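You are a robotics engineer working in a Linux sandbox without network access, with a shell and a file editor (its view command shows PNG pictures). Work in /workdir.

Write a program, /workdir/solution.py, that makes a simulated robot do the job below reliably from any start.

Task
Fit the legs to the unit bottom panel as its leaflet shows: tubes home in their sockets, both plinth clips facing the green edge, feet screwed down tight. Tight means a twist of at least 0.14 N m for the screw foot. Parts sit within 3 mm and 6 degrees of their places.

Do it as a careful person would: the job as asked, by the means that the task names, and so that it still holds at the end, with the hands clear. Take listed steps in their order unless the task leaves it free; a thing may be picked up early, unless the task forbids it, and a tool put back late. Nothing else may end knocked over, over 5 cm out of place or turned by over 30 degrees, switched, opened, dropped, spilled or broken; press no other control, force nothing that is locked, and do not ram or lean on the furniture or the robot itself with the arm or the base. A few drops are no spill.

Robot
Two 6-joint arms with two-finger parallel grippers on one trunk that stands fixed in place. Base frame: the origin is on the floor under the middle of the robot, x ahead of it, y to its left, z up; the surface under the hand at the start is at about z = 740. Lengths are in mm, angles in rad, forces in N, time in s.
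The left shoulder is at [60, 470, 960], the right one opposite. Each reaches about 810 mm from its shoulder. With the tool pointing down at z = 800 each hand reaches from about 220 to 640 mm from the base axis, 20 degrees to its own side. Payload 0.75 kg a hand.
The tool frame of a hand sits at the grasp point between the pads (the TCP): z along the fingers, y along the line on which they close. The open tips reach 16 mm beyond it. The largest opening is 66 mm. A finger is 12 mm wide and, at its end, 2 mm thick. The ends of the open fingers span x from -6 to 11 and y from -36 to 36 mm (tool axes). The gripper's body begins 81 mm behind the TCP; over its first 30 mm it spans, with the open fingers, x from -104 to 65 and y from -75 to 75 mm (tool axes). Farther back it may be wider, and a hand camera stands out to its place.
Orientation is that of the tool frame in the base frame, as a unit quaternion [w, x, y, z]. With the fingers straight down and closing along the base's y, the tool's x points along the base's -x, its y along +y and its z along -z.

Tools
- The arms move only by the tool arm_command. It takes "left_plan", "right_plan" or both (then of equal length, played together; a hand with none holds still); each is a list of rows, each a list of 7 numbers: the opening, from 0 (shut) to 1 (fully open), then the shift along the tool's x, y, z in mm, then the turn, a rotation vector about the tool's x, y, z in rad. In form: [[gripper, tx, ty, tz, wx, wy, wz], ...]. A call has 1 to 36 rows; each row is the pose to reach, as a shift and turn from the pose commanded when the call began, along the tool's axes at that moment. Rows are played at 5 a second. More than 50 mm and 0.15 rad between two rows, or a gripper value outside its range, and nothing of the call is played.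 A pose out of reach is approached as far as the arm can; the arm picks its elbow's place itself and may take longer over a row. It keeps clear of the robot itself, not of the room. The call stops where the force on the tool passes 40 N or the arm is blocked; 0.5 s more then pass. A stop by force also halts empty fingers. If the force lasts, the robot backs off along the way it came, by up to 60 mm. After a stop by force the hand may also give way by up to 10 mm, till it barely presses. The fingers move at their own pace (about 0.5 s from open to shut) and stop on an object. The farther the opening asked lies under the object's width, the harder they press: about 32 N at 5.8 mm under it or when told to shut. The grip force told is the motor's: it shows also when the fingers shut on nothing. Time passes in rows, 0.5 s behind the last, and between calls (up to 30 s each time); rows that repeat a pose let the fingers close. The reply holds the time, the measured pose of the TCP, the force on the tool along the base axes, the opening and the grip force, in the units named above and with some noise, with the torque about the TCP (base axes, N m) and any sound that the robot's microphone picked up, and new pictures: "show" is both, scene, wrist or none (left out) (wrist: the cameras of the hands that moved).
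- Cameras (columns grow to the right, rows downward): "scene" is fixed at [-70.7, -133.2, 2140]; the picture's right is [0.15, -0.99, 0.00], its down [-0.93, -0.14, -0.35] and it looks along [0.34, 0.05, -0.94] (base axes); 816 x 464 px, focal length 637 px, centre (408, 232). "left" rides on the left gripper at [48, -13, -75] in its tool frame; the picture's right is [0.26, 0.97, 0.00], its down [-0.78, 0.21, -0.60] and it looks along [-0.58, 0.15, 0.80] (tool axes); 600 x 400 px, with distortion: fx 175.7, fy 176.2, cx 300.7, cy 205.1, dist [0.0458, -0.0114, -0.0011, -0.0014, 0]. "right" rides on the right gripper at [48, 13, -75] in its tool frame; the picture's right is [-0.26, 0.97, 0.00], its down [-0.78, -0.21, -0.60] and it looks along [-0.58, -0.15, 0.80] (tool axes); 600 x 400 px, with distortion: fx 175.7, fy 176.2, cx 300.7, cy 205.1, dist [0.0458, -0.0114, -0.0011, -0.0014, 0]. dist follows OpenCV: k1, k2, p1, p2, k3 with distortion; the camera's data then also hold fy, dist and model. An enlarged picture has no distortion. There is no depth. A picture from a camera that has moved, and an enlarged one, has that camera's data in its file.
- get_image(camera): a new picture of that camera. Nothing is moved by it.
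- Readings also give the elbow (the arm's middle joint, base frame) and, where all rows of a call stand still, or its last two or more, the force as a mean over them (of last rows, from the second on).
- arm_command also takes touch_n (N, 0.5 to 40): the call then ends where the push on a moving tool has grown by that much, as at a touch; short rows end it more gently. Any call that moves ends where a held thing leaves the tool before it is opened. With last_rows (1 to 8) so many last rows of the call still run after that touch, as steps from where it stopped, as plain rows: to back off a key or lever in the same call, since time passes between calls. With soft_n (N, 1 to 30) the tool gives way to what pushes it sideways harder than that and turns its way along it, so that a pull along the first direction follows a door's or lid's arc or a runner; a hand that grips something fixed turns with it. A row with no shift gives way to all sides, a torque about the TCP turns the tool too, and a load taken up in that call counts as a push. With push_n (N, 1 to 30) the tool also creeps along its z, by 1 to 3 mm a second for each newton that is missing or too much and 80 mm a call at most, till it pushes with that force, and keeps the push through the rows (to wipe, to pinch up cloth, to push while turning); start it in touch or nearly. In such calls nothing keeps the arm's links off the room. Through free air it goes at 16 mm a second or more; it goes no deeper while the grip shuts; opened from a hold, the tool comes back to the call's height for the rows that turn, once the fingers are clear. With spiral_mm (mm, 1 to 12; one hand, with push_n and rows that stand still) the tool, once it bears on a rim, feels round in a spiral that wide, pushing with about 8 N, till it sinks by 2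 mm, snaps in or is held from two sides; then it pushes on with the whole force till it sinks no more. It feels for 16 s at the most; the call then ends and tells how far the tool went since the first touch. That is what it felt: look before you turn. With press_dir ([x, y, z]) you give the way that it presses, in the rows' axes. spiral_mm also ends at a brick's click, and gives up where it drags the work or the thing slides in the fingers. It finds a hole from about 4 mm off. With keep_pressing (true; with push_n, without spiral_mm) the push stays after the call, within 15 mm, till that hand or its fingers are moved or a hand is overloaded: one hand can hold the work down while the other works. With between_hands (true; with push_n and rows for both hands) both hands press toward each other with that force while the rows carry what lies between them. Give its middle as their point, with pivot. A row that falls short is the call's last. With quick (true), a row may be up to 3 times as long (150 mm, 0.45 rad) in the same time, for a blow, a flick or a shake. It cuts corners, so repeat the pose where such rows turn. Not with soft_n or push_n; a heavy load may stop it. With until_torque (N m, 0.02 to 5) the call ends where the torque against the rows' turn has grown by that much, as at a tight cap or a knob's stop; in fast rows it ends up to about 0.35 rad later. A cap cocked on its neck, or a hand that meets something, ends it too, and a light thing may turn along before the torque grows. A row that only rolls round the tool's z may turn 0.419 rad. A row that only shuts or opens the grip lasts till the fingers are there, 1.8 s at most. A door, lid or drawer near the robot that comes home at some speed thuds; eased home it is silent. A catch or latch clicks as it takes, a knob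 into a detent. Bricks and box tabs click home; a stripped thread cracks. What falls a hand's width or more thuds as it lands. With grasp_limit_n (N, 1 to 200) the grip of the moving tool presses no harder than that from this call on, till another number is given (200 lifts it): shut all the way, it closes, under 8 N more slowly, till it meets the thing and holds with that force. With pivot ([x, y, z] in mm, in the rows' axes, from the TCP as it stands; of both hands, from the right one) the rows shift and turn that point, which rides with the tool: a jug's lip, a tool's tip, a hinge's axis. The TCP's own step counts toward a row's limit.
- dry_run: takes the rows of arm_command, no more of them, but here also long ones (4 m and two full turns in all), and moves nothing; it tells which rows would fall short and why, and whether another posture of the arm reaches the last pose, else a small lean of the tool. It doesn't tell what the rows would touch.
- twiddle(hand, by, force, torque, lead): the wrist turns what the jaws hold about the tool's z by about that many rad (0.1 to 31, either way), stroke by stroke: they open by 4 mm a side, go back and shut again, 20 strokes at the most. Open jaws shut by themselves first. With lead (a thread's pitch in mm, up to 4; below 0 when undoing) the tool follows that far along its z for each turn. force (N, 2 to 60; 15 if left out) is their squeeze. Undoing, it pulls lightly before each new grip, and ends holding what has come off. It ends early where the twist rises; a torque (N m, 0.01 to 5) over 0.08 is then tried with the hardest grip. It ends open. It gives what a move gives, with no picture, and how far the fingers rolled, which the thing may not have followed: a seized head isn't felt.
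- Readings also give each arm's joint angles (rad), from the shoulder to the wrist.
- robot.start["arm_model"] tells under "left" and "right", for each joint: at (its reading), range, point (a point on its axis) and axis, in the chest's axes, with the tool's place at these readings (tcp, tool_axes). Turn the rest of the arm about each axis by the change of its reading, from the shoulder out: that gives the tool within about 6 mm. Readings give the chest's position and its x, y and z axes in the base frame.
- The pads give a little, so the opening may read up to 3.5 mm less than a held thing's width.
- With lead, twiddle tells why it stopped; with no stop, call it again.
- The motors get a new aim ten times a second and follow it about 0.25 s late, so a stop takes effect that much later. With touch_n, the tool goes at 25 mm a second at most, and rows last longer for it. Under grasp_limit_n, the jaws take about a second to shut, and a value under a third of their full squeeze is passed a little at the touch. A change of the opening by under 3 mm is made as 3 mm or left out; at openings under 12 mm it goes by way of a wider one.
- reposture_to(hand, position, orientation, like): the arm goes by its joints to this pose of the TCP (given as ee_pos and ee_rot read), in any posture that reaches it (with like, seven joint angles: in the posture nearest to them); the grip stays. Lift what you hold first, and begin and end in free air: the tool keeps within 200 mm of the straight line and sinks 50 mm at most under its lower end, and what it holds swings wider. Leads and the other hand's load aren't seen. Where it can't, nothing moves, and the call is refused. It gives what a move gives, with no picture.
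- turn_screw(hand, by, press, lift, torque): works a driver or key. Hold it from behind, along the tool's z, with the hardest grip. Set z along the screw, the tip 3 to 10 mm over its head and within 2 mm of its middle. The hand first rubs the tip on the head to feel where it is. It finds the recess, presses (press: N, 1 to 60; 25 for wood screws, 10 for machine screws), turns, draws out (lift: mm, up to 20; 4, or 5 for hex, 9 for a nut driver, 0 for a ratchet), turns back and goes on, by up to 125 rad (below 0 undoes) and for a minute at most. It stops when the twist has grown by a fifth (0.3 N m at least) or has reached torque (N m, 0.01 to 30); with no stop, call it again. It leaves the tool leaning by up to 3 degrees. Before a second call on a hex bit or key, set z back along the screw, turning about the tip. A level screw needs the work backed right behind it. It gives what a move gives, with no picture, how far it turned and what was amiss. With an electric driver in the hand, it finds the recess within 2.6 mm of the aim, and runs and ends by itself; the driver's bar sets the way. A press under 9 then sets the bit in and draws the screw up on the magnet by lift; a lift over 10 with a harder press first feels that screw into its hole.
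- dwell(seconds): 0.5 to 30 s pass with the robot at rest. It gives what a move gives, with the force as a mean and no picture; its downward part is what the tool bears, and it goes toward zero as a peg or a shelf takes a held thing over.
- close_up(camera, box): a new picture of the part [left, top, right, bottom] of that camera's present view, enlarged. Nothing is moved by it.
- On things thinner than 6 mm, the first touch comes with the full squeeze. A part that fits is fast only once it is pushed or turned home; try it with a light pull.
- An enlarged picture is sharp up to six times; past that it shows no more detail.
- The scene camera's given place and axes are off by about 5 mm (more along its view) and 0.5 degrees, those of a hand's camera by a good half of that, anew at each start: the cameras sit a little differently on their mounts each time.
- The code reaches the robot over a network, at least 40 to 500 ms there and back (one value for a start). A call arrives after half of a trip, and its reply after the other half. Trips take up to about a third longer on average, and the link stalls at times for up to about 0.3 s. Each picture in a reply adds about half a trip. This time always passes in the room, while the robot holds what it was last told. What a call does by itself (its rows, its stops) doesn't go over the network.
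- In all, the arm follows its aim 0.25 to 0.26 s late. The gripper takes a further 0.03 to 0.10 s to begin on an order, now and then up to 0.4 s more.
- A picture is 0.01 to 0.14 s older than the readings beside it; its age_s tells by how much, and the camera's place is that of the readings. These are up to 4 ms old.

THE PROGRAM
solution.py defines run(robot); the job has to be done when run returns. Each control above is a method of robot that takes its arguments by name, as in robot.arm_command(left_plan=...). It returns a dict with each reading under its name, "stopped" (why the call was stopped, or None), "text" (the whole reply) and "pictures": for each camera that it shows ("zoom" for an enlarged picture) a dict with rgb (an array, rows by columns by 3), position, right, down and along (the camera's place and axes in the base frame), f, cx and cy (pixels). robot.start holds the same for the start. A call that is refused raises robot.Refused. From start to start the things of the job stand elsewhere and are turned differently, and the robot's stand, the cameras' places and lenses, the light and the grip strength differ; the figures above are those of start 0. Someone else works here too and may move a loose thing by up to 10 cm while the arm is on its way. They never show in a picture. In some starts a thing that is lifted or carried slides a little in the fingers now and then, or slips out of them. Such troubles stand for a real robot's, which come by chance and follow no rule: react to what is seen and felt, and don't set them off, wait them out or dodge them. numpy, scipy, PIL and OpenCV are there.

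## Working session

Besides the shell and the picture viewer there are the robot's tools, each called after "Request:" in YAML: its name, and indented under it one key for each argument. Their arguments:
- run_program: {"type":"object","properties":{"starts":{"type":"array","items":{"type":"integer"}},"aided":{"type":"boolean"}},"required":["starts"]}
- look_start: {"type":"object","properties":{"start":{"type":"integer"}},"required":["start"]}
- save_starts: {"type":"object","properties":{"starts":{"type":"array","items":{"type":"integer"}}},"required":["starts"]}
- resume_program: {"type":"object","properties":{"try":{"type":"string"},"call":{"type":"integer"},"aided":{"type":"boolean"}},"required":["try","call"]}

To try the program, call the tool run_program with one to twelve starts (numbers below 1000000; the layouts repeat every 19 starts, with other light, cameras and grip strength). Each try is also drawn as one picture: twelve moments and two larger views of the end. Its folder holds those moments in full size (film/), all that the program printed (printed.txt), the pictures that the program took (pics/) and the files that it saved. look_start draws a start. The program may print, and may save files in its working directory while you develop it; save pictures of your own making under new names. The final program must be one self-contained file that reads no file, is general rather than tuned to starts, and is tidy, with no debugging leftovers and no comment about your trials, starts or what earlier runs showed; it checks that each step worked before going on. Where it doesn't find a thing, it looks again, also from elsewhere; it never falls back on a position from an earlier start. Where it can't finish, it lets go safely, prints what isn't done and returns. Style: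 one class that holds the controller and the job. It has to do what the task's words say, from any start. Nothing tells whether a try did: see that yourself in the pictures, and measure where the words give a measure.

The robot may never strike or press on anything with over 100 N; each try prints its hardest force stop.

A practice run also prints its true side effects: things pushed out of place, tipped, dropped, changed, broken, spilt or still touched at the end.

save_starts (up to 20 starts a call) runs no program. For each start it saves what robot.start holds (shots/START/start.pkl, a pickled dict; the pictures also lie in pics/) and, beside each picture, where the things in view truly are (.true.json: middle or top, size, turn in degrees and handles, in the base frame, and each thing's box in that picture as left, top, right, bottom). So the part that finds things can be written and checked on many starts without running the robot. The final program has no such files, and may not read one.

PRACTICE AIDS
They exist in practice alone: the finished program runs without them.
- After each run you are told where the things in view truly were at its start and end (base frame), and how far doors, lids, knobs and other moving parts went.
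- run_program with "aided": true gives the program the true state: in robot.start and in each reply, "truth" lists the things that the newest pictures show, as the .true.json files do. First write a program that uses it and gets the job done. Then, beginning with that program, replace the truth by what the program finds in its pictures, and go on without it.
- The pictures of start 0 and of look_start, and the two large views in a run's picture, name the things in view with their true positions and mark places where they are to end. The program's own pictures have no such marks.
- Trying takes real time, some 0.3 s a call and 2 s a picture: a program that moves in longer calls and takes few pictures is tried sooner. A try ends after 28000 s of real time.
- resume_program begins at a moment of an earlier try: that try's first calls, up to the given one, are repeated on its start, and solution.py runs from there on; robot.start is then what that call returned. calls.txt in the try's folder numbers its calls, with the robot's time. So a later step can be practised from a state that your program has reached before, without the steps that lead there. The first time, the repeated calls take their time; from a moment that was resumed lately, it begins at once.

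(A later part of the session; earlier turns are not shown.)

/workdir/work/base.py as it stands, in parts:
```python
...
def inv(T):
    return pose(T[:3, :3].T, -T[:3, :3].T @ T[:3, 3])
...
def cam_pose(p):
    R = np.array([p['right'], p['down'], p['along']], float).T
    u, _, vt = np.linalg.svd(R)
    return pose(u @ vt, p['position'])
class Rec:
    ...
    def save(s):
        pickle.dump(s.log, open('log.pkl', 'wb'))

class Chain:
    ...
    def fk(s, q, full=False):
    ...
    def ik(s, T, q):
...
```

```bash
cd /workdir; mkdir -p src; cat > src/10_geometry.py <<'E'
from types import SimpleNamespace as Record

import cv2
import numpy as np
from scipy.spatial.transform import Rotation

DEG = np.pi / 180
UP = np.array([0.0, 0.0, 1.0])


# ---------------------------------------------------------------- geometry

def pose(R=np.eye(3), p=(0, 0, 0)):
    T = np.eye(4)
    T[:3, :3], T[:3, 3] = R, p
    return T


def inverse(T):
    return pose(T[:3, :3].T, -T[:3, :3].T @ T[:3, 3])


def rot(vector):
    return cv2.Rodrigues(np.asarray(vector, float))[0]


def rotvec(R):
    return Rotation.from_matrix(R).as_rotvec()


def shift(x=0.0, y=0.0, z=0.0):
    return pose(p=(x, y, z))


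def upright(p, yaw=0.0):
    return pose(rot(UP * yaw), p)


def step(twist):
    """The pose for a shift and a rotation vector."""
    return pose(rot(twist[3:]), twist[:3])


def twist_of(T):
    return np.r_[T[:3, 3], rotvec(T[:3, :3])]


def moved(T, points):
    return np.asarray(points, float) @ T[:3, :3].T + T[:3, 3]


def adjoint(T):
    """Carries small twists from the frame T into the frame that T is given in."""
    R = T[:3, :3]
    return np.block([[R, np.cross(T[:3, 3], R.T).T], [np.zeros((3, 3)), R]])


def unit(v):
    return v / np.maximum(np.linalg.norm(v, axis=-1, keepdims=True), 1e-9)


def wrap(angle, period=2 * np.pi):
    return (angle + period / 2) % period - period / 2


def bearing(v):
    return np.arctan2(v[1], v[0])


def flat(angle):
    return np.array([np.cos(angle), np.sin(angle), 0.0])


def gap(a, b):
    """Level distance between two points."""
    return float(np.hypot(a[0] - b[0], a[1] - b[1]))


def attitude(heading, lean):
    """Tool axes with the jaws level and the fingers leaning from straight down toward a heading."""
    return rot(UP * heading) @ rot([0, np.pi - lean, 0])


def orthonormal(M):
    u, _, vt = np.linalg.svd(np.asarray(M, float))
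    return u @ vt

E
cat > src/20_shapes.py <<'E'

# ---------------------------------------------------------------- shapes of the parts

def polygon(radius, corners, middle=(0, 0)):
    a = np.arange(corners) * 2 * np.pi / corners
    return np.c_[np.cos(a), np.sin(a)] * radius + middle


def rectangle(x0, x1, y0, y1):
    return np.array([[x0, y0], [x1, y0], [x1, y1], [x0, y1]], float)


def sides(outline):
    """Outward normals and offsets of a convex outline that runs anticlockwise."""
    d = np.roll(outline, -1, 0) - outline
    n = unit(np.c_[d[:, 1], -d[:, 0]])
    return n, (n * outline).sum(1)


def prism(outline, z0, z1, top, side, mark=None, radius=None):
    """A convex upright solid with the tones of its faces; mark is (outline, tone) on its top."""
    n, offset = sides(outline)
    normals = np.vstack([np.c_[n, np.zeros(len(n))], -UP, UP])
    middle = np.r_[outline.mean(0), (z0 + z1) / 2]
    return Record(outline=outline, z0=z0, z1=z1, top=top, side=side, mark=mark, radius=radius,
                  normals=normals, offsets=np.r_[offset, -z0, z1], middle=middle,
                  bound=np.hypot(np.linalg.norm(outline - middle[:2], axis=1).max(), (z1 - z0) / 2))


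def cylinder(radius, z0, z1, top, side, mark=None, middle=(0, 0)):
    return prism(polygon(radius, 32, middle), z0, z1, top, side, mark, radius)


# A tone is what a face is expected to look like: (brightness, warmth of colour).
HOLE, BLACK, BLACK_TOP = (0.0, 0.0), (0.12, 0.0), (0.2, 0.0)
GREY, GREY_TOP = (0.27, 0.0), (0.52, 0.0)
WHITE, WHITE_TOP, GREEN = (0.66, 0.0), (1.0, 0.0), (0.4, 0.0)
WOOD = (0.55, 0.35)

TABLE_Z, BOARD_Z, PANEL_Z = 740.0, 749.0, 767.0
SOCKETS = np.array([[-75.0, 105.0], [-75.0, -105.0], [75.0, 105.0], [75.0, -105.0]])  # green edge first
COLLAR_TOP, SOCKET_FLOOR = 30.0, 8.0  # over the panel's face
TUBE_LENGTH, TUBE_RADIUS, HEX_LENGTH = 96.0, 17.0, 22.0
FOOT_HEIGHT, FOOT_RADIUS, STEM_LENGTH = 44.0, 26.0, 30.0
CLIP_HEIGHT, RING_HEIGHT, RING_RADIUS, PLATE_FACE = 32.0, 20.0, 21.5, 31.0


def panel_shape():
    """Origin in the middle of the top face, x away from the green edge."""
    solids = [prism(rectangle(-125, 125, -150, 150), -18, 0, WHITE_TOP, (0.55, 0.2),
                    (rectangle(-126, -117, -150, 150), GREEN))]
    for x, y in SOCKETS:
        solids.append(prism(rectangle(x - 30, x + 30, y - 30, y + 30), 0, 8, BLACK_TOP, BLACK))
        solids.append(cylinder(23, 8, COLLAR_TOP, BLACK_TOP, BLACK, (polygon(17.5, 6, (x, y)), HOLE), (x, y)))
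    return solids


def tube_shape(with_hex=True):
    """Origin at the hexagonal end, with a corner of it along x."""
    end = (prism(polygon(17, 6), 0, HEX_LENGTH, BLACK, BLACK) if with_hex
           else cylinder(16, 0, HEX_LENGTH, BLACK, BLACK))
    return [end, cylinder(TUBE_RADIUS, HEX_LENGTH, TUBE_LENGTH, BLACK_TOP, BLACK, (polygon(11, 32), HOLE))]


def foot_shape():
    """Origin at the end of the stem."""
    return [cylinder(9.5, 0, STEM_LENGTH, BLACK, BLACK),
            cylinder(FOOT_RADIUS, STEM_LENGTH, FOOT_HEIGHT, GREY_TOP, GREY)]


def clip_shape():
    """Origin under the middle of the ring, x from the plate toward the ring's mouth."""
    solids = [prism(rectangle(-PLATE_FACE, 3 - PLATE_FACE, -26, 26), 0, CLIP_HEIGHT, WHITE_TOP, WHITE),
              prism(rectangle(3 - PLATE_FACE, -19, -8, 8), 0, RING_HEIGHT, WHITE_TOP, WHITE)]
    angles = np.linspace(50, 310, 14) * DEG
    for a, b in zip(angles, angles[1:]):
        piece = [flat(a) * 17.5, flat(a) * RING_RADIUS, flat(b) * RING_RADIUS, flat(b) * 17.5]
        solids.append(prism(np.array(piece)[:, :2], 0, RING_HEIGHT, WHITE_TOP, WHITE))
    return solids


PANEL, TUBE, ROUND_TUBE, FOOT, CLIP = panel_shape(), tube_shape(), tube_shape(False), foot_shape(), clip_shape()


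def cast(things, eye, rays):
    """Distance, tone and number of the first of the (shape, pose) things that each ray meets."""
    depth = np.full(len(rays), np.inf)
    tone = np.tile(WOOD, (len(rays), 1))
    owner = np.full(len(rays), -1)
    for number, (shape, T) in enumerate(things):
        origin, d = moved(inverse(T), eye), rays @ T[:3, :3]
        for s in shape:
            to = s.middle - origin
            along = d @ to
            near = np.flatnonzero((to @ to - along ** 2 < s.bound ** 2) & (along > -s.bound))
            if not len(near):
                continue
            slope = d[near] @ s.normals.T
            t = (s.offsets - s.normals @ origin) / np.where(np.abs(slope) < 1e-9, 1e-9, slope)
            entering = np.where(slope <= -1e-9, t, -np.inf)
            first, face = entering.max(1), entering.argmax(1)
            hit = (first < np.where(slope > -1e-9, t, np.inf).min(1)) & (first > 0) & (first < depth[near])
            k, on_top = near[hit], face[hit] == len(s.normals) - 1
            depth[k], owner[k] = first[hit], number
            tone[k] = np.where(on_top[:, None], s.top, s.side)
            if s.mark is not None:
                n, offset = sides(s.mark[0])
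                spot = (origin + d[k] * depth[k, None])[:, :2]
                tone[k[on_top & (spot @ n.T < offset).all(1)]] = s.mark[1]
    return depth, tone, owner


def edge_points(shape, eye, spacing):
    """Points and directions along all creases, marks and contours of a shape seen from eye."""
    lines = []
    for s in shape:
        rings = [(s.outline, s.z0), (s.outline, s.z1)] + ([(s.mark[0], s.z1)] if s.mark is not None else [])
        for outline, z in rings:
            a = np.c_[outline, np.full(len(outline), z)]
            lines.append(np.stack([a, np.roll(a, -1, 0)], 1))
        posts = s.outline
        if s.radius:
            to = eye[:2] - s.middle[:2]
            half = np.arccos(min(1.0, s.radius / max(np.linalg.norm(to), 1e-6)))
            posts = np.array([s.middle[:2] + s.radius * flat(bearing(to) + k * half)[:2] for k in (-1, 1)])
        lines.append(np.stack([np.c_[posts, np.full(len(posts), z)] for z in (s.z0, s.z1)], 1))
    lines = np.concatenate(lines)
    d = lines[:, 1] - lines[:, 0]
    count = np.maximum(1, np.round(np.linalg.norm(d, axis=1) / spacing)).astype(int)
    k = np.repeat(np.arange(len(lines)), count)
    share = (np.arange(len(k)) - np.repeat(np.cumsum(count) - count, count) + 0.5) / count[k]
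    return lines[k, 0] + d[k] * share[:, None], unit(d[k])

E
cat > src/30_vision.py <<'E'

# ---------------------------------------------------------------- pictures

def make_view(picture, T=None):
    """A picture with its lens, its pose, and its brightness and warmth as two channels."""
    rgb = picture["rgb"].astype(np.float32) / 255
    light = cv2.GaussianBlur(rgb.mean(2), (0, 0), 0.6)
    soft = cv2.GaussianBlur(rgb, (0, 0), 0.9)
    warmth = (soft[..., 0] - soft[..., 2]) / (soft[..., 0] + soft[..., 2] + 0.25)
    told = pose(orthonormal(np.array([picture[k] for k in ("right", "down", "along")]).T), picture["position"])
    return Record(rgb=rgb, tones=np.dstack([light, warmth]), told=told, T=told if T is None else T,
                  f=np.array([picture["f"], picture.get("fy", picture["f"])]),
                  centre=np.array([picture["cx"], picture["cy"]]), dist=picture.get("dist"),
                  size=np.array(rgb.shape[1::-1]), screens=[])


def project(view, points):
    """Pixels of points given in the base frame."""
    p = (points - view.T[:3, 3]) @ view.T[:3, :3]
    xy = p[..., :2] / np.maximum(p[..., 2:], 1e-2)
    if view.dist is not None:
        k1, k2, p1, p2, k3 = view.dist
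        x, y = xy[..., 0], xy[..., 1]
        r2 = np.minimum(x * x + y * y, 4.6)
        gain = 1 + r2 * (k1 + r2 * (k2 + r2 * k3))
        xy = np.stack([x * gain + 2 * p1 * x * y + p2 * (r2 + 2 * x * x),
                       y * gain + 2 * p2 * x * y + p1 * (r2 + 2 * y * y)], -1)
    return xy * view.f + view.centre - 0.5


def in_picture(view, pixels, margin=3):
    return ((pixels > margin) & (pixels < view.size - 1 - margin)).all(-1)


def sample(image, pixels):
    """The image's values at pixels, an array of shape (rows, columns, 2)."""
    pixels = np.clip(pixels, -1e4, 1e4).astype(np.float32)
    return cv2.remap(image, pixels, None, cv2.INTER_LINEAR, borderMode=cv2.BORDER_REPLICATE)


def visible_edges(view, shape, T, others=(), spacing=3.0):
    """The edges of a shape that show in a view: points (own frame), the directions across them
    and the step in tone that is expected along those directions."""
    eye = view.T[:3, 3]
    local, along = edge_points(shape, moved(inverse(T), eye), spacing)
    points, along = moved(T, local), along @ T[:3, :3].T
    across = np.cross(along, unit(points - eye))
    keep = in_picture(view, project(view, points)) & (np.linalg.norm(across, axis=1) > 0.25)
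    local, points, along, across = local[keep], points[keep], along[keep], unit(across[keep])
    count = len(points)
    rays = unit(np.vstack([points + 0.4 * across, points - 0.4 * across]) - eye)
    depth, tone, owner = cast([(shape, T), *others], eye, rays)
    distance = np.linalg.norm(points - eye, axis=1)
    nearer = np.where(depth[:count] < depth[count:], owner[:count], owner[count:])
    change = tone[:count] - tone[count:]
    keep = ((nearer == 0) | (owner[:count] == 0) | (owner[count:] == 0)) & (np.abs(change).sum(1) > 0.05)
    keep &= np.abs(np.minimum(depth[:count], depth[count:]) - distance) < 6
    keep &= cast(view.screens, eye, rays[:count])[0] > distance
    R = T[:3, :3]
    return Record(points=local[keep], along=along[keep] @ R, across=across[keep] @ R, change=change[keep])


def edge_frames(view, edges, T):
    """Pixels of the edge points, and the normals to the edges there."""
    points = moved(T, edges.points)
    pixels = project(view, points)
    along = unit(project(view, points + 0.2 * edges.along @ T[:3, :3].T) - pixels)
    normal = np.c_[-along[:, 1], along[:, 0]]
    side = ((project(view, points + 0.2 * edges.across @ T[:3, :3].T) - pixels) * normal).sum(1)
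    return pixels, normal * np.where(side < 0, -1, 1)[:, None]


def match_edges(view, edges, T, reach):
    """For each edge point the best step of tone within reach pixels: where it is, the normal, its strength."""
    pixels, normal = edge_frames(view, edges, T)
    offsets = np.arange(-reach - 1.5, reach + 1.6, 0.5)
    line = pixels[:, None] + normal[:, None] * offsets[:, None]
    along = np.c_[-normal[:, 1], normal[:, 0]][:, None]
    profile = sum(sample(view.tones, line + k * along) for k in (-1.5, 0, 1.5)) / 3
    slope = profile[:, 4:] - profile[:, :-4]
    response = (slope * unit(edges.change)[:, None]).sum(2)
    offsets = offsets[2:-2]
    peak = (response[:, 1:-1] >= response[:, :-2]) & (response[:, 1:-1] > response[:, 2:])
    strength = response[:, 1:-1] / (0.15 + np.minimum(profile[:, 5:-1, 0], profile[:, 1:-5, 0]))
    merit = np.where(peak, np.minimum(strength, 0.5) * (1 - 0.5 * (offsets[1:-1] / reach) ** 2), 0)
    best, rows = merit.argmax(1), np.arange(len(pixels))
    a, b, c = (response[rows, best + k] for k in range(3))
    found = offsets[best + 1] + 0.25 * np.clip((c - a) / np.maximum(2 * b - a - c, 1e-6), -1, 1)
    strength = np.where(merit[rows, best] > 0, strength[rows, best], 0)
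    return pixels + normal * found[:, None], normal, strength


def fit(views, shape, T, prior, others=(), reach=(8, 4, 2), spacing=3.0, start=None):
    """Fits a shape's edges to pictures. T is the expected pose and prior the covariance (or the six
    deviations) of a twist in its frame. Gives the pose, the pictures' information about such a twist,
    the number of edge points in view and the share of them that was found."""
    prior = np.asarray(prior, float)
    stiffness = np.linalg.inv(np.diag(prior ** 2) if prior.ndim == 1 else prior)
    now = T if start is None else start
    information, seen, share = np.zeros((6, 6)), 0, 0.0
    sharpest = max(view.f[0] for view in views)
    for pixels in reach:
        sets = []
        for view in views:
            edges = visible_edges(view, shape, now, others, spacing)
            if len(edges.points):
                own = max(2.0, round(pixels * view.f[0] / sharpest))
                sets.append((view, edges, own, *match_edges(view, edges, now, own)))
        if not sets:
            return Record(T=T, information=np.zeros((6, 6)), seen=0, share=0.0)
        for narrowing in (1.0, 0.6, 0.4, 0.3):
            information, pull, found, wanted = np.zeros((6, 6)), np.zeros(6), 0.0, 0.0
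            for view, edges, own, target, normal, strength in sets:
                at = project(view, moved(now, edges.points))
                miss = ((target - at) * normal).sum(1)
                J = np.stack([((project(view, moved(now @ step(d), edges.points)) - at) * normal).sum(1) / d.sum()
                              for d in np.diag([0.02] * 3 + [2e-4] * 3)], 1)
                width = max(0.7, own * narrowing)
                trust = np.minimum(1, np.linalg.norm(edges.change, axis=1) / 0.25)
                weight = trust * np.clip(strength / 0.15, 0, 1) ** 2 / (1 + (miss / width) ** 2) ** 2
                weight /= (0.8 + 0.2 * own) ** 2
                information += J.T @ (J * weight[:, None])
                pull += J.T @ (weight * miss)
                found += (trust * ((strength > 0.06) & (np.abs(miss) < 1.5))).sum()
                wanted += trust.sum()
            now = now @ step(np.linalg.solve(information + stiffness, pull - stiffness @ twist_of(inverse(T) @ now)))
            seen, share = wanted, found / wanted
    return Record(T=now, information=information, seen=seen, share=share)


def agreement(view, edges, poses, blur):
    """How well the edges agree with a picture at each of many poses, from 0 to 1; blur in pixels."""
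    if not len(edges.points):
        return np.zeros(len(poses))
    tones = cv2.GaussianBlur(view.tones, (0, 0), blur)
    poses = np.asarray(poses)
    R, p = poses[:, :3, :3].transpose(0, 2, 1), poses[:, None, :3, 3]
    points = edges.points @ R + p
    pixels = project(view, points)
    normal = unit(project(view, points + 0.2 * edges.across @ R) - pixels) * (1 + blur)
    a, b = sample(tones, pixels + normal), sample(tones, pixels - normal)
    strength = ((a - b) * unit(edges.change)).sum(2) / (0.15 + np.minimum(a[..., 0], b[..., 0]))
    trust = np.minimum(1, np.linalg.norm(edges.change, axis=1) / 0.25)
    return (np.tanh(strength / 0.5) * in_picture(view, pixels)) @ trust / trust.sum()

E
cat > work/dev.py <<'E'
import glob, pickle, json, time, sys, os
import numpy as np
np.set_printoptions(precision=2,suppress=True,linewidth=200)
for _f in sorted(glob.glob('/workdir/src/[0-8]*.py')):
    exec(compile(open(_f).read(),_f,'exec'))
def load_pic(path):
    p=json.load(open(path[:-4]+'.json')); p['rgb']=cv2.imread(path)[:,:,::-1].copy(); return p
def draw(view,things,scale=1,others=(),im=None,col=(0,255,0),spacing=2.0):
    if im is None: im=cv2.resize((view.rgb[:,:,::-1]**0.7*255).astype(np.uint8),None,fx=scale,fy=scale,interpolation=cv2.INTER_CUBIC)
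    for shape,T in things:
        e=visible_edges(view,shape,T,others,spacing)
        for u,v in project(view,moved(T,e.points)): cv2.circle(im,(int(((u+.5)*scale-.5)*16),int(((v+.5)*scale-.5)*16)),10,col,-1,cv2.LINE_AA,4)
    return im
def tile(ims,cols,out):
    h=max(i.shape[0] for i in ims); w=max(i.shape[1] for i in ims); rows=(len(ims)+cols-1)//cols
    M=np.zeros((rows*h,cols*w,3),np.uint8)
    for k,i in enumerate(ims):
        y,x=divmod(k,cols); M[y*h:y*h+i.shape[0],x*w:x*w+i.shape[1]]=i
    cv2.imwrite(out,M)
def read_pose(r,h):
    w,x,y,z=r[h+'_ee_rot']; return pose(Rotation.from_quat([x,y,z,w]).as_matrix(),r[h+'_ee_pos'])
def true_panel(things):
    t=[t for t in things if t['name']=='unit bottom panel'][0]
    return upright([*t['centre'][:2],PANEL_Z],(t['yaw']+90)*DEG)
E
cat > work/a3.py <<'E'
exec(open('work/dev.py').read())
ims=[]
T=json.load(open('shots/2/pics/000_scene.true.json'))['things']
v=make_view(load_pic('runs/003_start2/pics/005_zoom.png')); v0=make_view(load_pic('shots/2/pics/000_scene.png'))
P=true_panel(T)
t=time.time(); r=fit([v0],PANEL,P,[10,10,10,.02,.02,.02],reach=(8,4,2)); print(time.time()-t, r.share, twist_of(inverse(P)@r.T))
r=fit([v0,v],PANEL,P,[10,10,10,.02,.02,.02],reach=(12,6,3),start=r.T); print(r.share, twist_of(inverse(P)@r.T))
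ims.append(draw(v,[(PANEL,r.T)]))
C=P@inverse(r.T)
for f,shape,p,yaw in [('003',CLIP,[324,451,749],-171+90),('002',CLIP,[519,537,749],42+90),('004',TUBE,[357,519,749],-168+30),('006',FOOT,[310,-257,749],0),('001',TUBE,[540,460,749],-37+30)]:
    v=make_view(load_pic(f'runs/003_start2/pics/{f}_zoom.png')); v.T=C@v.told
    T0=upright(p,yaw*DEG)
    if shape is CLIP: T0=T0@shift(6)
    r=fit([v],shape,T0,[5,5,.5,.01,.01,.1],reach=(20,12,6,3)); print(f,r.share,twist_of(inverse(T0)@r.T))
    ims.append(draw(v,[(shape,r.T)],spacing=1))
tile(ims,2,'work/a.png')
E
python3 work/a3.py
```

```text
0.039246559143066406 0.8141476993613885 [ 4.65 -4.25 -1.39 -0.01  0.    0.01]
0.81093024417037 [ 4.61 -4.18 -1.32 -0.01  0.    0.01]
003 0.3475609756097561 [ 0.07  0.15 -0.02 -0.01 -0.01 -0.02]
002 0.44607843137254904 [ 2.45 -1.28  0.05 -0.    0.   -0.03]
004 0.8091159375955949 [-2.37  2.24 -0.11  0.02  0.    0.  ]
006 0.3946188340807174 [-3.03  0.78 -0.02 -0.01  0.01 -0.01]
001 0.761962447001817 [ 1.71  0.04 -0.03 -0.   -0.01 -0.06]
```

View /workdir/work/a.png

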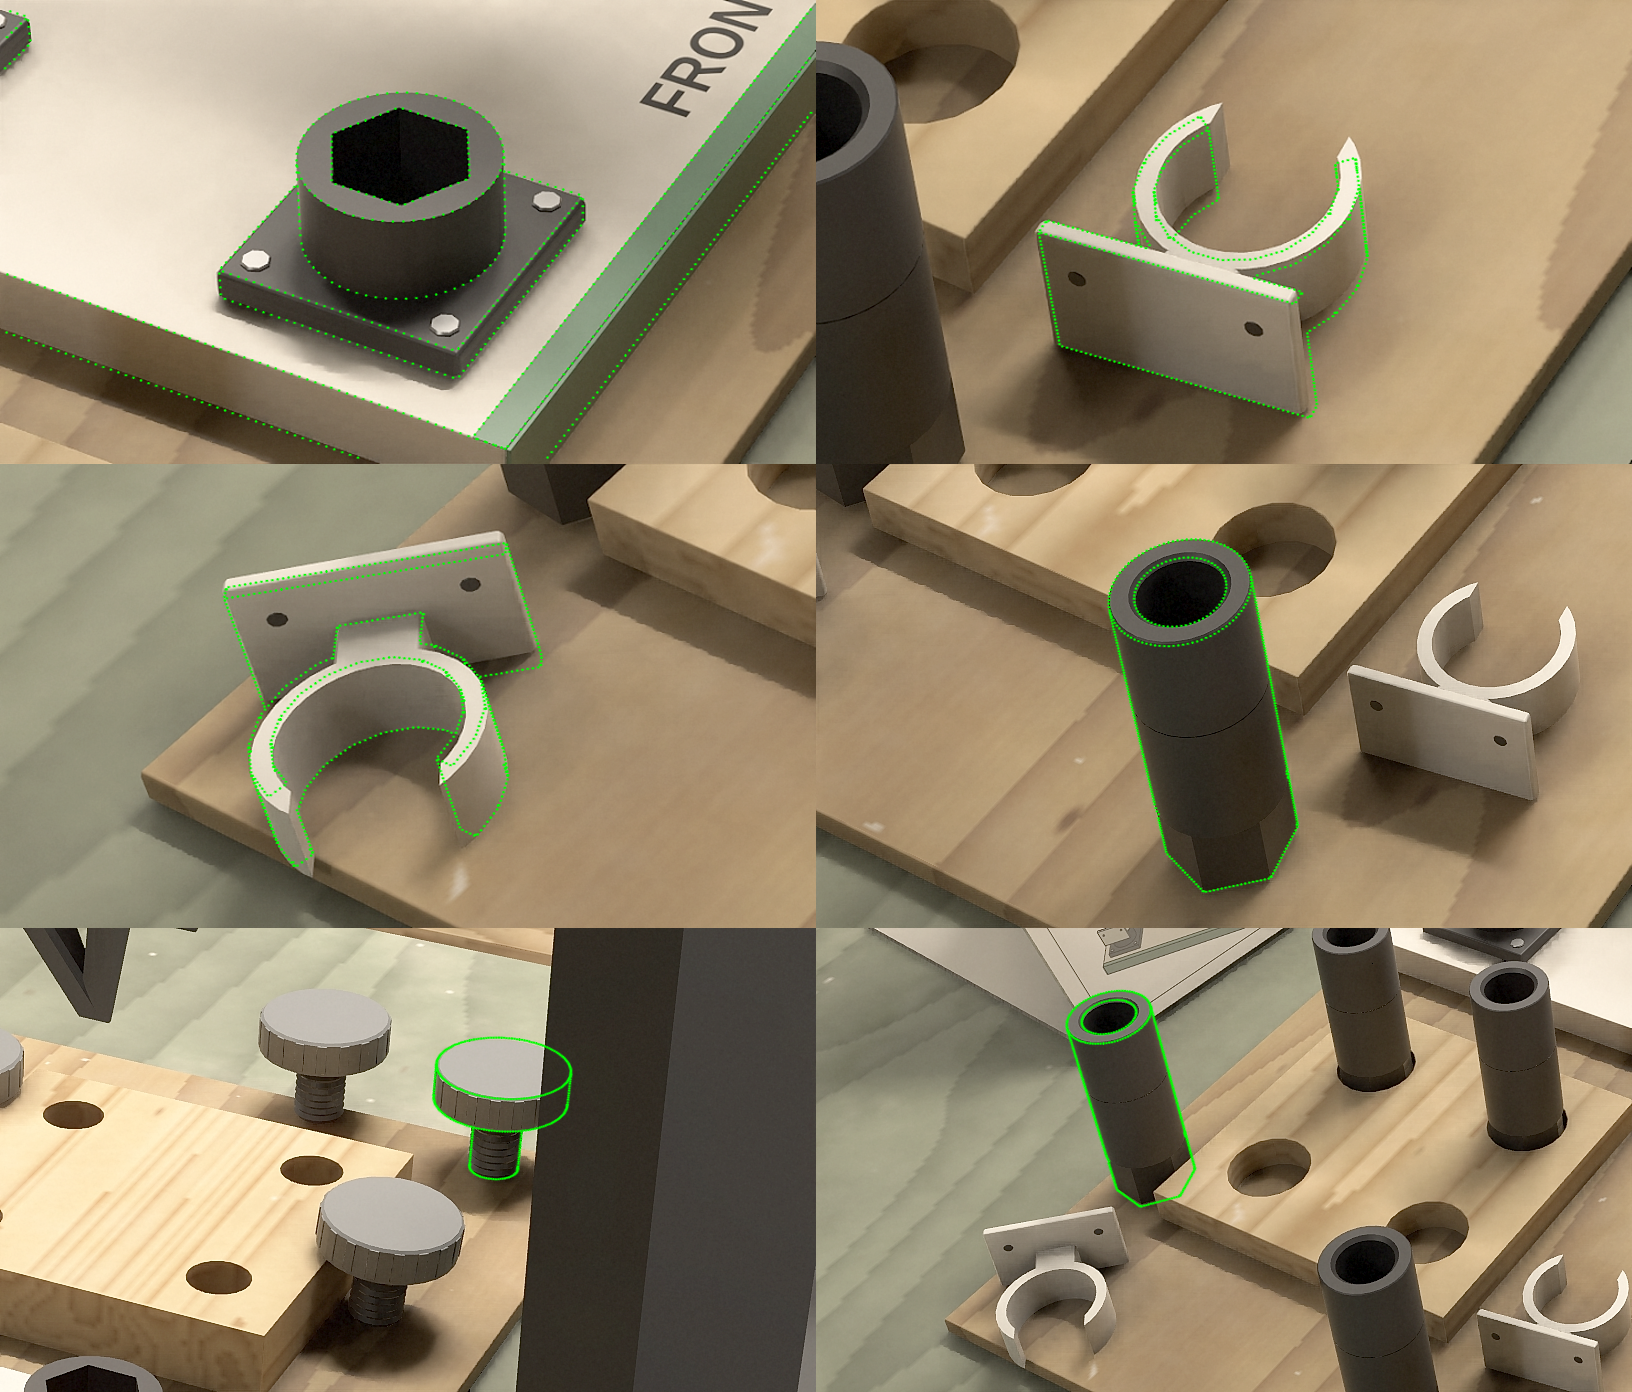

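```bash
cd /workdir; cat > work/e2.py <<'E'
D=np.radians
def run(robot):
    rb=Rec(robot)
    try: main(rb)
    finally: rb.save()
def main(rb):
    last=rb.start
    cmd={h:read_pose(last,h) for h in('left','right')}
    def go(h,T,g=1.0,show=None,speed=40,hold=1):
        nonlocal last
        d=inv(cmd[h])@T; v=rotvec(d[:3,:3]); t=d[:3,3]
        n=int(max(1,np.ceil(np.linalg.norm(t)/speed),np.ceil(np.linalg.norm(v)/0.14)))
        rows=[[g,*(t*(k+1)/n),*(v*(k+1)/n)] for k in range(n)]
        rows+=[rows[-1]]*hold
        kw={h+'_plan':[[float(x) for x in r] for r in rows]}
        if show: kw['show']=show
        last=rb.arm_command(**kw); cmd[h]=T
    def zoom(cam,P,size):
        p=rb.start['pictures']['scene'] if cam=='scene' else last['pictures'][cam]
        c=(inv(cam_pose(p))@np.r_[P,1])[:3]; u=p['cx']+p['f']*c[0]/c[2]; v=p['cy']+p['f']*c[1]/c[2]; r=size*p['f']/c[2]
        rb.close_up(camera=cam,box=[int(u-r),int(v-r),int(u+r),int(v+r)])
    go('right',pose(attitude(0,0),[300,-480,1020]))
    for hd,g in ((-60,1),(-150,1),(-150,0.5)):
        go('left',pose(attitude(D(hd),0),[420,150,850]) if hd!=-60 else pose(attitude(D(hd),0),[420,150,930]),g)
        zoom('scene',cmd['left'][:3,3]+[0,0,80],110)
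    go('left',pose(attitude(D(-60),0),[420,150,900]))
    T=pose(attitude(D(-90),D(-20)),[423,110,810])
    go('left',pose(attitude(D(-90),D(-20)),[423,110,880]))
    for g in (1,0.75,0.5,0.25,0): go('left',T,g,show='wrist',hold=3)
    go('left',pose(attitude(D(-90),D(0)),[423,110,920]))
    T=pose(attitude(D(-45),D(35)),[470,60,900]); go('left',T)
    for ax in (2,0,1):
        for sgn,n in ((-1,10),(1,12)):
            for k in range(n):
                T=T.copy(); T[ax,3]+=sgn*(2 if ax==2 else 1); go('left',T,hold=0)
        rb.dwell(seconds=2)
    go('left',pose(attitude(D(-45),D(0)),[400,300,960]))
    for hd in (0,-70):
        go('left',pose(attitude(D(hd),D(0)),[324,451,930]))
        go('left',pose(attitude(D(hd),D(0)),[324+5,451,875]),show='wrist')
        zoom('left',np.array([324,451,765]),45)
    go('left',pose(attitude(0,0),[324,451,950]))
E
cat work/base.py work/e2.py > solution.py
cat > work/a4.py <<'E'
exec(open('work/dev.py').read())
import itertools
out={}
for run in ['004_start0','004_start2','004_start6']:
    log=pickle.load(open(f'runs/{run}/log.pkl','rb')); st=log[0][2]
    P=true_panel(st['truth']); ims=[]
    for h in ['left','right']:
        for n,k,r in log[1:]:
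            if h not in r.get('pictures',{}): continue
            v=make_view(r['pictures'][h]); M=read_pose(r,h)
            for s in (-1,1):
                o=np.array([[-16,31],[81,31],[81,85],[40,75],[-16,38]]); o=o*[1,s]
                if s<0: o=o[::-1]
                v.screens.append(([prism(o,-12,18,BLACK,BLACK)],M@pose(np.array([[0,0,1],[0,1,0],[-1,0,0.]]))))
            e=visible_edges(v,PANEL,P,spacing=8)
            g=np.arange(-6,6.1,1.5)*DEG
            Ms=[M@step([0,0,0,a,b,c])@inverse(M)@P for a,b,c in itertools.product(g,g,g)]
            t=time.time(); sc=agreement(v,e,Ms,2.5); b=np.argsort(-sc)[:3]
            A=adjoint(inverse(P)@M); prior=A@np.diag(np.array([10,10,10,.07,.07,.07])**2)@A.T
            fs=[fit([v],PANEL,P,prior,reach=(8,5,3,2),start=Ms[i]) for i in b]; f=max(fs,key=lambda f:f.share)
            C=P@inverse(f.T); tw=twist_of(inverse(M)@C@M)
            print(run,h,round(time.time()-t,2),round(sc.max(),2),round(f.share,2),int(f.seen),tw[:3].round(1),np.degrees(tw[3:]),'world',((C@M)[:3,3]-M[:3,3]).round(1))
            out.setdefault((run,h),[]).append((r[h+'_joint angles'],M,v.told,C@v.told,f.information,P,st))
            ims.append(draw(v,[(PANEL,f.T)]))
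    if run=='004_start0': tile(ims[3:9],3,'work/a.png')
pickle.dump(out,open('work/cal.pkl','wb'))
E
python3 work/a4.py
```

```text
004_start0 left 0.22 0.59 0.86 656 [ 3.1  5.9 -0.6] [ 0.64  2.1  -0.48] world [1.9 6.4 0.6]
004_start0 left 0.27 0.57 0.91 887 [ 5.3  0.8 -1.2] [ 2.    1.12 -0.6 ] world [0.7 5.4 1.2]
004_start0 left 0.19 0.57 0.88 592 [-3.6  8.4 -0.8] [-1.08  1.93 -0.54] world [3.6 8.4 0.7]
004_start0 left 0.2 0.52 0.86 634 [2.  8.4 0.5] [ 0.08  2.2  -0.98] world [ 4.7  7.2 -1.1]
004_start0 left 0.19 0.6 0.83 585 [ 1.9  1.2 -1.7] [ 2.05  0.87 -0.78] world [0.7 2.6 0.5]
004_start0 left 0.17 0.46 0.95 494 [-5.6 11.6  2.9] [-2.05  1.23 -1.07] world [ 8.2 10.3  0.4]
004_start0 left 0.16 0.56 0.9 518 [ 1.6 10.3  1.6] [-0.48  2.08 -1.13] world [ 7.1  7.5 -2.2]
004_start0 left 0.22 0.58 0.93 767 [ 4.8  4.9 -0.5] [ 1.19  1.87 -0.21] world [2.  6.4 1.4]
004_start0 left 0.25 0.59 0.88 861 [4.  3.4 0.2] [ 1.55  1.65 -0.66] world [ 1.8  4.9 -0.1]
004_start0 left 0.28 0.47 0.77 745 [-2.4 10.2  0.3] [-1.18  2.01 -0.84] world [5.8 8.8 0.2]
004_start0 right 0.22 0.62 0.95 707 [1.1 2.  1.1] [ 2.38 -1.02 -0.28] world [-2.2  0.7 -1.1]
004_start0 right 0.26 0.6 0.95 881 [-1.2  0.3  0.2] [ 2.5   0.8  -0.71] world [-0.3  1.2 -0.1]
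004_start0 right 0.19 0.65 0.85 637 [3.7 1.4 0.3] [ 0.38 -2.05 -0.7 ] world [-3.6  1.4 -0.3]
004_start0 right 0.2 0.56 0.87 640 [ 0.8  4.1 -0.7] [ 1.3 -1.2 -1.4] world [-3.6  2.2  0.4]
004_start0 right 0.19 0.6 0.91 578 [1.2 3.1 1.8] [ 1.62  0.71 -1.58] world [-3.1  0.4 -2.1]
004_start0 right 0.18 0.56 0.94 504 [ 3.4  6.9 -4.2] [-0.66 -1.6  -1.32] world [-6.1  5.9  1.9]
004_start0 right 0.17 0.54 0.95 483 [ 0.2  8.1 -2.2] [ 0.18 -1.   -1.8 ] world [-6.9  4.6  1.6]
004_start0 right 0.22 0.62 0.93 695 [0.4 0.6 1.9] [ 2.56 -0.63  0.18] world [-0.9 -0.3 -1.7]
004_start0 right 0.25 0.62 0.88 809 [-0.3  0.1  1.1] [ 2.48  0.07 -0.69] world [-0.   0.3 -1.1]
004_start0 right 0.23 0.5 0.75 709 [ 1.8  4.3 -1.5] [ 0.49 -1.36 -1.13] world [-3.3  3.4  1.1]
004_start2 left 0.21 0.61 0.83 696 [0.6 0.2 0.7] [-0.68 -0.88 -1.7 ] world [-0.3  0.5 -0.7]
004_start2 left 0.26 0.63 0.92 860 [ 0.3  0.2 -0.6] [-1.04 -0.17 -1.75] world [0.2 0.3 0.6]
004_start2 left 0.19 0.68 0.89 588 [-0.7  0.7  0.4] [ 0.06 -1.08 -1.62] world [ 0.7  0.6 -0.4]
004_start2 left 0.2 0.58 0.85 654 [ 0.2  0.  -0.3] [-0.31 -0.81 -1.5 ] world [-0.2  0.3  0.2]
004_start2 left 0.19 0.6 0.84 616 [ 1.8 -1.4 -0.2] [-0.85 -0.09 -1.36] world [-1.7  1.4 -0.7]
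004_start2 left 0.17 0.6 0.91 533 [-0.5 -1.3 -0.9] [ 0.38 -0.61 -1.5 ] world [-0.2 -1.3  1. ]
004_start2 left 0.17 0.58 0.91 509 [ 0.  -1.5 -1.6] [-0.15 -0.77 -1.38] world [-1.8 -0.3  1.2]
004_start2 left 0.21 0.62 0.91 683 [0.8 0.1 1.8] [-0.93 -0.8  -1.77] world [-0.4  1.  -1.6]
004_start2 left 0.24 0.61 0.86 790 [0.  1.  0.4] [-0.79 -0.32 -1.62] world [ 1.   0.4 -0.3]
004_start2 left 0.22 0.52 0.61 764 [-0.7  1.  -0.8] [ 0.5  -0.64 -1.76] world [0.9 0.8 0.9]
004_start2 right 0.22 0.61 0.94 712 [1.2 5.6 2.7] [ 1.83 -1.41 -0.41] world [-4.7  3.3 -2.7]
004_start2 right 0.25 0.6 0.91 836 [-2.7  2.1  0.7] [ 2.19  0.34 -0.94] world [-2.   2.7 -0.7]
004_start2 right 0.19 0.64 0.85 597 [4.8 3.  1.5] [ 0.05 -1.86 -0.94] world [-4.7  3.2 -1.5]
004_start2 right 0.2 0.58 0.85 669 [ 1.   5.4 -0.1] [ 1.16 -1.2  -1.72] world [-4.4  3.3 -0.3]
004_start2 right 0.2 0.61 0.92 651 [-0.9  4.1  2.6] [ 1.75  0.04 -2.06] world [-3.6  2.9 -1.8]
004_start2 right 0.17 0.63 0.96 531 [ 3.5  5.9 -3.5] [-0.15 -1.55 -1.57] world [-5.6  5.2  1.3]
004_start2 right 0.17 0.58 0.92 510 [ 0.7  7.4 -1.8] [ 0.76 -1.22 -2.13] world [-6.3  4.3  0.9]
004_start2 right 0.22 0.61 0.91 720 [-1.9  3.9  2. ] [ 1.79 -1.21 -0.24] world [-2.4  3.5 -2.2]
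004_start2 right 0.25 0.6 0.89 783 [-1.8  3.   1.1] [ 1.93 -0.48 -1.46] world [-2.   2.8 -1. ]
004_start2 right 0.23 0.52 0.77 768 [ 3.   5.7 -0.6] [ 0.44 -1.51 -1.49] world [-4.7  4.5  0.1]
004_start6 left 0.21 0.56 0.84 707 [-2.2 -0.   5.7] [-0.45  0.41  0.89] world [ 1.6 -1.6 -5.7]
004_start6 left 0.27 0.55 0.89 880 [-1.7  0.1  5. ] [0.13 0.51 0.84] world [ 0.1 -1.7 -5. ]
004_start6 left 0.19 0.6 0.9 594 [-3.3  1.4  5.7] [-0.5   0.19  0.9 ] world [ 3.4  1.4 -5.7]
004_start6 left 0.19 0.47 0.86 637 [-2.1  1.4  6.2] [-0.37  0.51  0.93] world [ 3.8 -1.8 -5.1]
004_start6 left 0.18 0.51 0.83 574 [-2.  -0.4  5.4] [0.02 0.27 1.1 ] world [ 0.4 -4.4 -3.7]
004_start6 left 0.17 0.54 0.93 491 [-4.   1.7  6.5] [-0.92  0.21  0.91] world [ 6.9  0.6 -3.6]
004_start6 left 0.17 0.5 0.9 500 [-1.6  1.7  6.3] [-0.24  0.37  1.09] world [ 4.9 -2.5 -3.8]
004_start6 left 0.21 0.58 0.91 687 [-2.  -0.4  6.2] [-0.23  0.34  0.87] world [-0.  -0.9 -6.5]
004_start6 left 0.23 0.58 0.88 806 [-2.7 -0.1  5.1] [-0.01  0.48  0.83] world [ 0.9 -2.5 -5.1]
004_start6 left 0.22 0.5 0.77 761 [-3.5  1.9  5.9] [-0.68  0.43  0.88] world [ 4.9  0.3 -5.2]
004_start6 right 0.21 0.59 0.94 730 [ 1.2 10.2 -1.7] [ 2.16 -2.34 -1.13] world [-8.   6.4  1.8]
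004_start6 right 0.26 0.6 0.93 892 [-3.4  6.2 -2.6] [ 3.06 -0.32 -1.49] world [-6.1  3.5  2.6]
004_start6 right 0.2 0.6 0.86 672 [ 6.2  8.6 -2.7] [-0.5  -2.75 -1.49] world [-6.1  8.6  2.7]
004_start6 right 0.2 0.49 0.85 672 [ 0.2 11.4 -4.7] [ 1.06 -2.23 -2.11] world [-9.2  6.9  4.4]
004_start6 right 0.19 0.56 0.92 582 [-0.3  8.  -1.5] [ 2.55 -0.51 -2.4 ] world [-7.9  0.9  1.5]
004_start6 right 0.17 0.5 0.92 521 [ 5.9 14.1 -8.8] [-1.23 -2.08 -2.04] world [-11.7  12.3   4.7]
004_start6 right 0.16 0.44 0.88 483 [ 0.5 14.6 -6.7] [ 0.52 -2.31 -2.5 ] world [-13.6   7.    4.9]
004_start6 right 0.22 0.57 0.91 701 [-1.4  7.7 -0.7] [ 2.28 -1.91 -0.89] world [-6.   5.2  0.5]
004_start6 right 0.24 0.58 0.85 829 [-2.7  6.7 -3. ] [ 2.67 -1.12 -1.62] world [-5.3  4.9  3. ]
004_start6 right 0.22 0.56 0.71 739 [-6.2  6.2 -5.4] [-1.67 -1.15 -1.77] world [2.7 7.6 6.3]
```

Request:
run_program:
  starts: [2]
  aided: true

```text
start 2: the program ran to its end; ended at 120 s after 93 calls; force stops 0; side effects: none; picture: runs/005_start2/film.png
truly, at the start (base frame, mm): unit bottom panel middle [423.0, 142.0, 773.0], turned -90.0 degrees; leg tube middle [357.0, 519.0, 797.0], turned -168.0 degrees; leg tube middle [402.0, 366.0, 797.0], turned -90.0 degrees; leg tube middle [540.0, 460.0, 797.0], turned -37.0 degrees; leg tube middle [487.0, 367.0, 797.0], turned -90.0 degrees; plinth clip middle [519.0, 537.0, 765.0], turned 42.0 degrees; plinth clip middle [324.0, 451.0, 765.0], turned -171.0 degrees; screw foot middle [389.0, -269.0, 771.0], turned 9.0 degrees; screw foot middle [309.0, -129.0, 772.0], turned -63.0 degrees; screw foot middle [507.0, -175.0, 771.0], turned 112.0 degrees; screw foot middle [310.0, -257.0, 771.0], turned 103.0 degrees; unit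 legs kit board middle [414.0, 142.0, 758.0], turned -90.0 degrees; unit legs leaflet middle [702.0, 185.0, 873.0], turned -96.0 degrees
truly, at the end (base frame, mm): unit bottom panel middle [423.0, 142.0, 773.0], turned -90.0 degrees; leg tube middle [357.0, 519.0, 797.0], turned -168.0 degrees; leg tube middle [402.0, 366.0, 797.0], turned -90.0 degrees; leg tube middle [540.0, 460.0, 797.0], turned -37.0 degrees; leg tube middle [487.0, 367.0, 797.0], turned -90.0 degrees; plinth clip middle [519.0, 537.0, 765.0], turned 42.0 degrees; plinth clip middle [324.0, 451.0, 765.0], turned -171.0 degrees; screw foot middle [389.0, -269.0, 771.0], turned 9.0 degrees; screw foot middle [309.0, -129.0, 772.0], turned -63.0 degrees; screw foot middle [507.0, -175.0, 771.0], turned 112.0 degrees; screw foot middle [310.0, -257.0, 771.0], turned 103.0 degrees; unit legs kit board middle [414.0, 142.0, 758.0], turned -90.0 degrees
truly, parts that move: brown mailer right inner wall turns from 90 (shut) to 0 (open) degrees: 0 at the start, 0 to 0 on the way, 0 at the end
```

```bash
cd /workdir; cat > work/a5.py <<'E'
exec(open('work/dev.py').read())
import base
from scipy.optimize import least_squares
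out=pickle.load(open('work/cal.pkl','rb'))
for (run,h),L in out.items():
    st=L[0][6]; ch=base.Chain(st,h); P=L[0][5]
    mount=np.mean([inverse(M)@told for _,M,told,*_ in L],0); mount[:3,:3]=orthonormal(mount[:3,:3])
    D=[]
    for q,M,told,true,info,P,_ in L:
        q,_=ch.ik(told@inverse(mount),np.array(q)[ch.LIVE]); T,J,pt,ax=ch.fk(q,True)
        masses=[(pt[2]+pt[1])/2,(pt[4]+pt[2])/2,pt[5],T[:3,3]-100*T[:3,2]]; m=[1.2,1.0,.5,.6]; first=[1,2,4,5]
        tau=np.array([sum(mm*np.cross(c-pt[i],[0,0,-9.8e-3])@ax[i] for c,mm,f in zip(masses,m,first) if i<=f) for i in range(6)])
        D.append((q,tau,true,info))
    for name,use in (('offs',0),('offs+sag',1),('+base',2)):
        def res(x,raw=False):
            r=[]
            for q,tau,true,info in D:
                B=step(np.r_[x[18:21],x[21:24]*(use>1)])
                B=shift(*ch.pt[1])@B@shift(*-ch.pt[1])
                F=B@ch.fk(q+x[:6]+(use>0)*x[12:18]*tau)@mount@step(x[6:12])
                if raw:
                    a=F@inverse(mount); b=true@inverse(mount); r.append(np.r_[(a-b)[:3,3],np.degrees(rotvec(a[:3,:3]@b[:3,:3].T))]); continue
                d=twist_of(inverse(P)@F@inverse(true)@P)
                r.append(np.linalg.cholesky(np.linalg.inv(np.linalg.inv(info)+np.diag([.1]*3+[3e-4]*3)**2)).T@d)
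            if raw: return np.array(r)
            return np.r_[np.concatenate(r),x[:6]/.04,x[6:9]/3,x[9:12]/.006,x[12:18]/.01,x[18:21]/[.5,.5,.3],x[21:]/[.01,.01,.005]]
        s=least_squares(res,np.zeros(24),x_scale='jac'); x=s.x
        print(run[4:],h,name,'rms',np.sqrt((res(x,True)**2).mean(0)),'cost',round(s.cost),'off',np.degrees(x[:6]).round(1),'cam',x[6:9].round(1),np.degrees(x[9:12]).round(1),*( ['sag',(x[13:17]*1000).round(1)] if use else []))
E
python3 work/a5.py; ls runs/005_start2/pics | grep png | tr '\n' ' '
```

```text
start0 left offs rms [0.42 0.3  0.41 0.09 0.11 0.1 ] cost 127 off [-0.3  0.  -0.4  0.7  2.6  0.2] cam [0.2 1.5 2.3] [-0.  -0.1 -0.1]
start0 left offs+sag rms [0.42 0.28 0.3  0.09 0.1  0.1 ] cost 124 off [-0.3  0.1 -0.7  0.7  2.5  0.2] cam [0.1 1.4 2.7] [-0.  -0.1 -0.1] sag [-0.2  1.1 -1.3  1. ]
start0 left +base rms [0.35 0.24 0.3  0.08 0.09 0.09] cost 121 off [-0.3  0.5 -0.5  0.6  2.5  0.2] cam [-0.   1.4  2.6] [-0.  -0.1 -0.1] sag [-0.2  0.3  0.6  1.6]
start0 right offs rms [0.67 0.41 0.79 0.11 0.22 0.07] cost 82 off [ 0.7 -0.2  0.3 -2.  -1.2  0.7] cam [-1.1 -0.9 -1.2] [ 0.2 -0.3 -0.2]
start0 right offs+sag rms [0.59 0.43 0.65 0.1  0.2  0.07] cost 78 off [ 0.7 -0.3  0.2 -2.  -1.2  0.7] cam [-1.1 -1.3 -0.5] [ 0.3 -0.3 -0.2] sag [-0.1  0.7  2.   2.3]
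start0 right +base rms [0.4  0.45 0.63 0.09 0.16 0.06] cost 72 off [ 0.8  0.   0.1 -1.9 -1.3  0.7] cam [-1.2 -1.3 -0.2] [ 0.3 -0.2 -0.1] sag [-0.1  1.3  3.2  2.5]
start2 left offs rms [0.73 0.5  0.71 0.2  0.23 0.07] cost 77 off [ 0.3 -0.3  0.3 -0.5 -0.5  2.1] cam [-0.6 -0.2 -0.6] [-0.3  0.1  0. ]
start2 left offs+sag rms [0.61 0.43 0.56 0.17 0.19 0.07] cost 69 off [ 0.3 -0.3  0.1 -0.5 -0.6  2.1] cam [-0.6 -0.7  0.2] [-0.3  0.1  0. ] sag [-0.1  1.1  4.3  3.4]
start2 left +base rms [0.57 0.44 0.55 0.18 0.19 0.07] cost 66 off [ 0.4 -0.1  0.  -0.4 -0.6  2.2] cam [-0.6 -0.7  0.4] [-0.2  0.1 -0. ] sag [-0.2  1.4  4.9  3.4]
start2 right offs rms [0.83 0.48 0.92 0.16 0.23 0.1 ] cost 182 off [ 0.5 -0.   0.3 -1.5 -1.1 -0.6] cam [-0.9 -1.  -1.4] [-0.  -0.2 -0.2]
start2 right offs+sag rms [0.73 0.45 0.76 0.13 0.18 0.11] cost 151 off [ 0.5  0.2 -0.4 -1.5 -1.2 -0.6] cam [-0.6 -1.4 -0.1] [ 0.1 -0.3 -0.2] sag [-0.4  2.1 -1.5  3.8]
start2 right +base rms [0.61 0.41 0.76 0.11 0.15 0.11] cost 146 off [ 0.5  0.5 -0.4 -1.4 -1.2 -0.5] cam [-0.7 -1.4  0.1] [ 0.1 -0.3 -0.2] sag [-0.4  2.  -0.1  4.5]
start6 left offs rms [0.62 0.42 0.45 0.1  0.18 0.07] cost 49 off [-0.2  0.2 -0.2  0.   0.7 -1. ] cam [-1.4 -0.8  5.7] [-0.1  0.2  0.2]
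start6 left offs+sag rms [0.67 0.42 0.47 0.1  0.19 0.07] cost 44 off [-0.2  0.1  0.5 -0.   0.7 -1. ] cam [-1.4 -0.9  5.6] [-0.1  0.1  0.1] sag [ 0.3 -3.2  1.3  2.6]
start6 left +base rms [0.4  0.29 0.41 0.08 0.13 0.05] cost 24 off [-0.1  0.7  0.1  0.1  0.6 -0.9] cam [-1.1 -0.9  6. ] [-0.   0.1  0.1] sag [ 0.1 -1.8  2.1  1.5]
start6 right offs rms [3.54 0.88 1.42 0.38 0.69 0.06] cost 1112 off [ 0.8  0.5 -0.6 -1.4 -1.8 -0.5] cam [ 3.1  1.  -6.5] [ 0.  -0.1 -0.2]
start6 right offs+sag rms [3.13 0.89 1.82 0.35 0.67 0.1 ] cost 886 off [ 0.8 -0.6 -6.4 -1.3 -2.1 -0.5] cam [ 3.8  0.5 -3.3] [ 0.2 -0.3 -0.3] sag [ -0.   26.1   6.1 -24.7]
start6 right +base rms [2.99 0.8  1.4  0.4  0.74 0.07] cost 803 off [ 0.9  3.9 -6.2 -1.5 -2.2 -0.3] cam [ 3.9  0.2 -3. ] [ 0.4 -0.4 -0.4] sag [ -0.3  24.6  23.5 -21.5]
000_left.png 000_right.png 000_scene.png 004_zoom.png 006_zoom.png 009_zoom.png 013_left.png 014_left.png 015_left.png 017_left.png 018_left.png 106_left.png 108_zoom.png 110_left.png 111_zoom.png 
```

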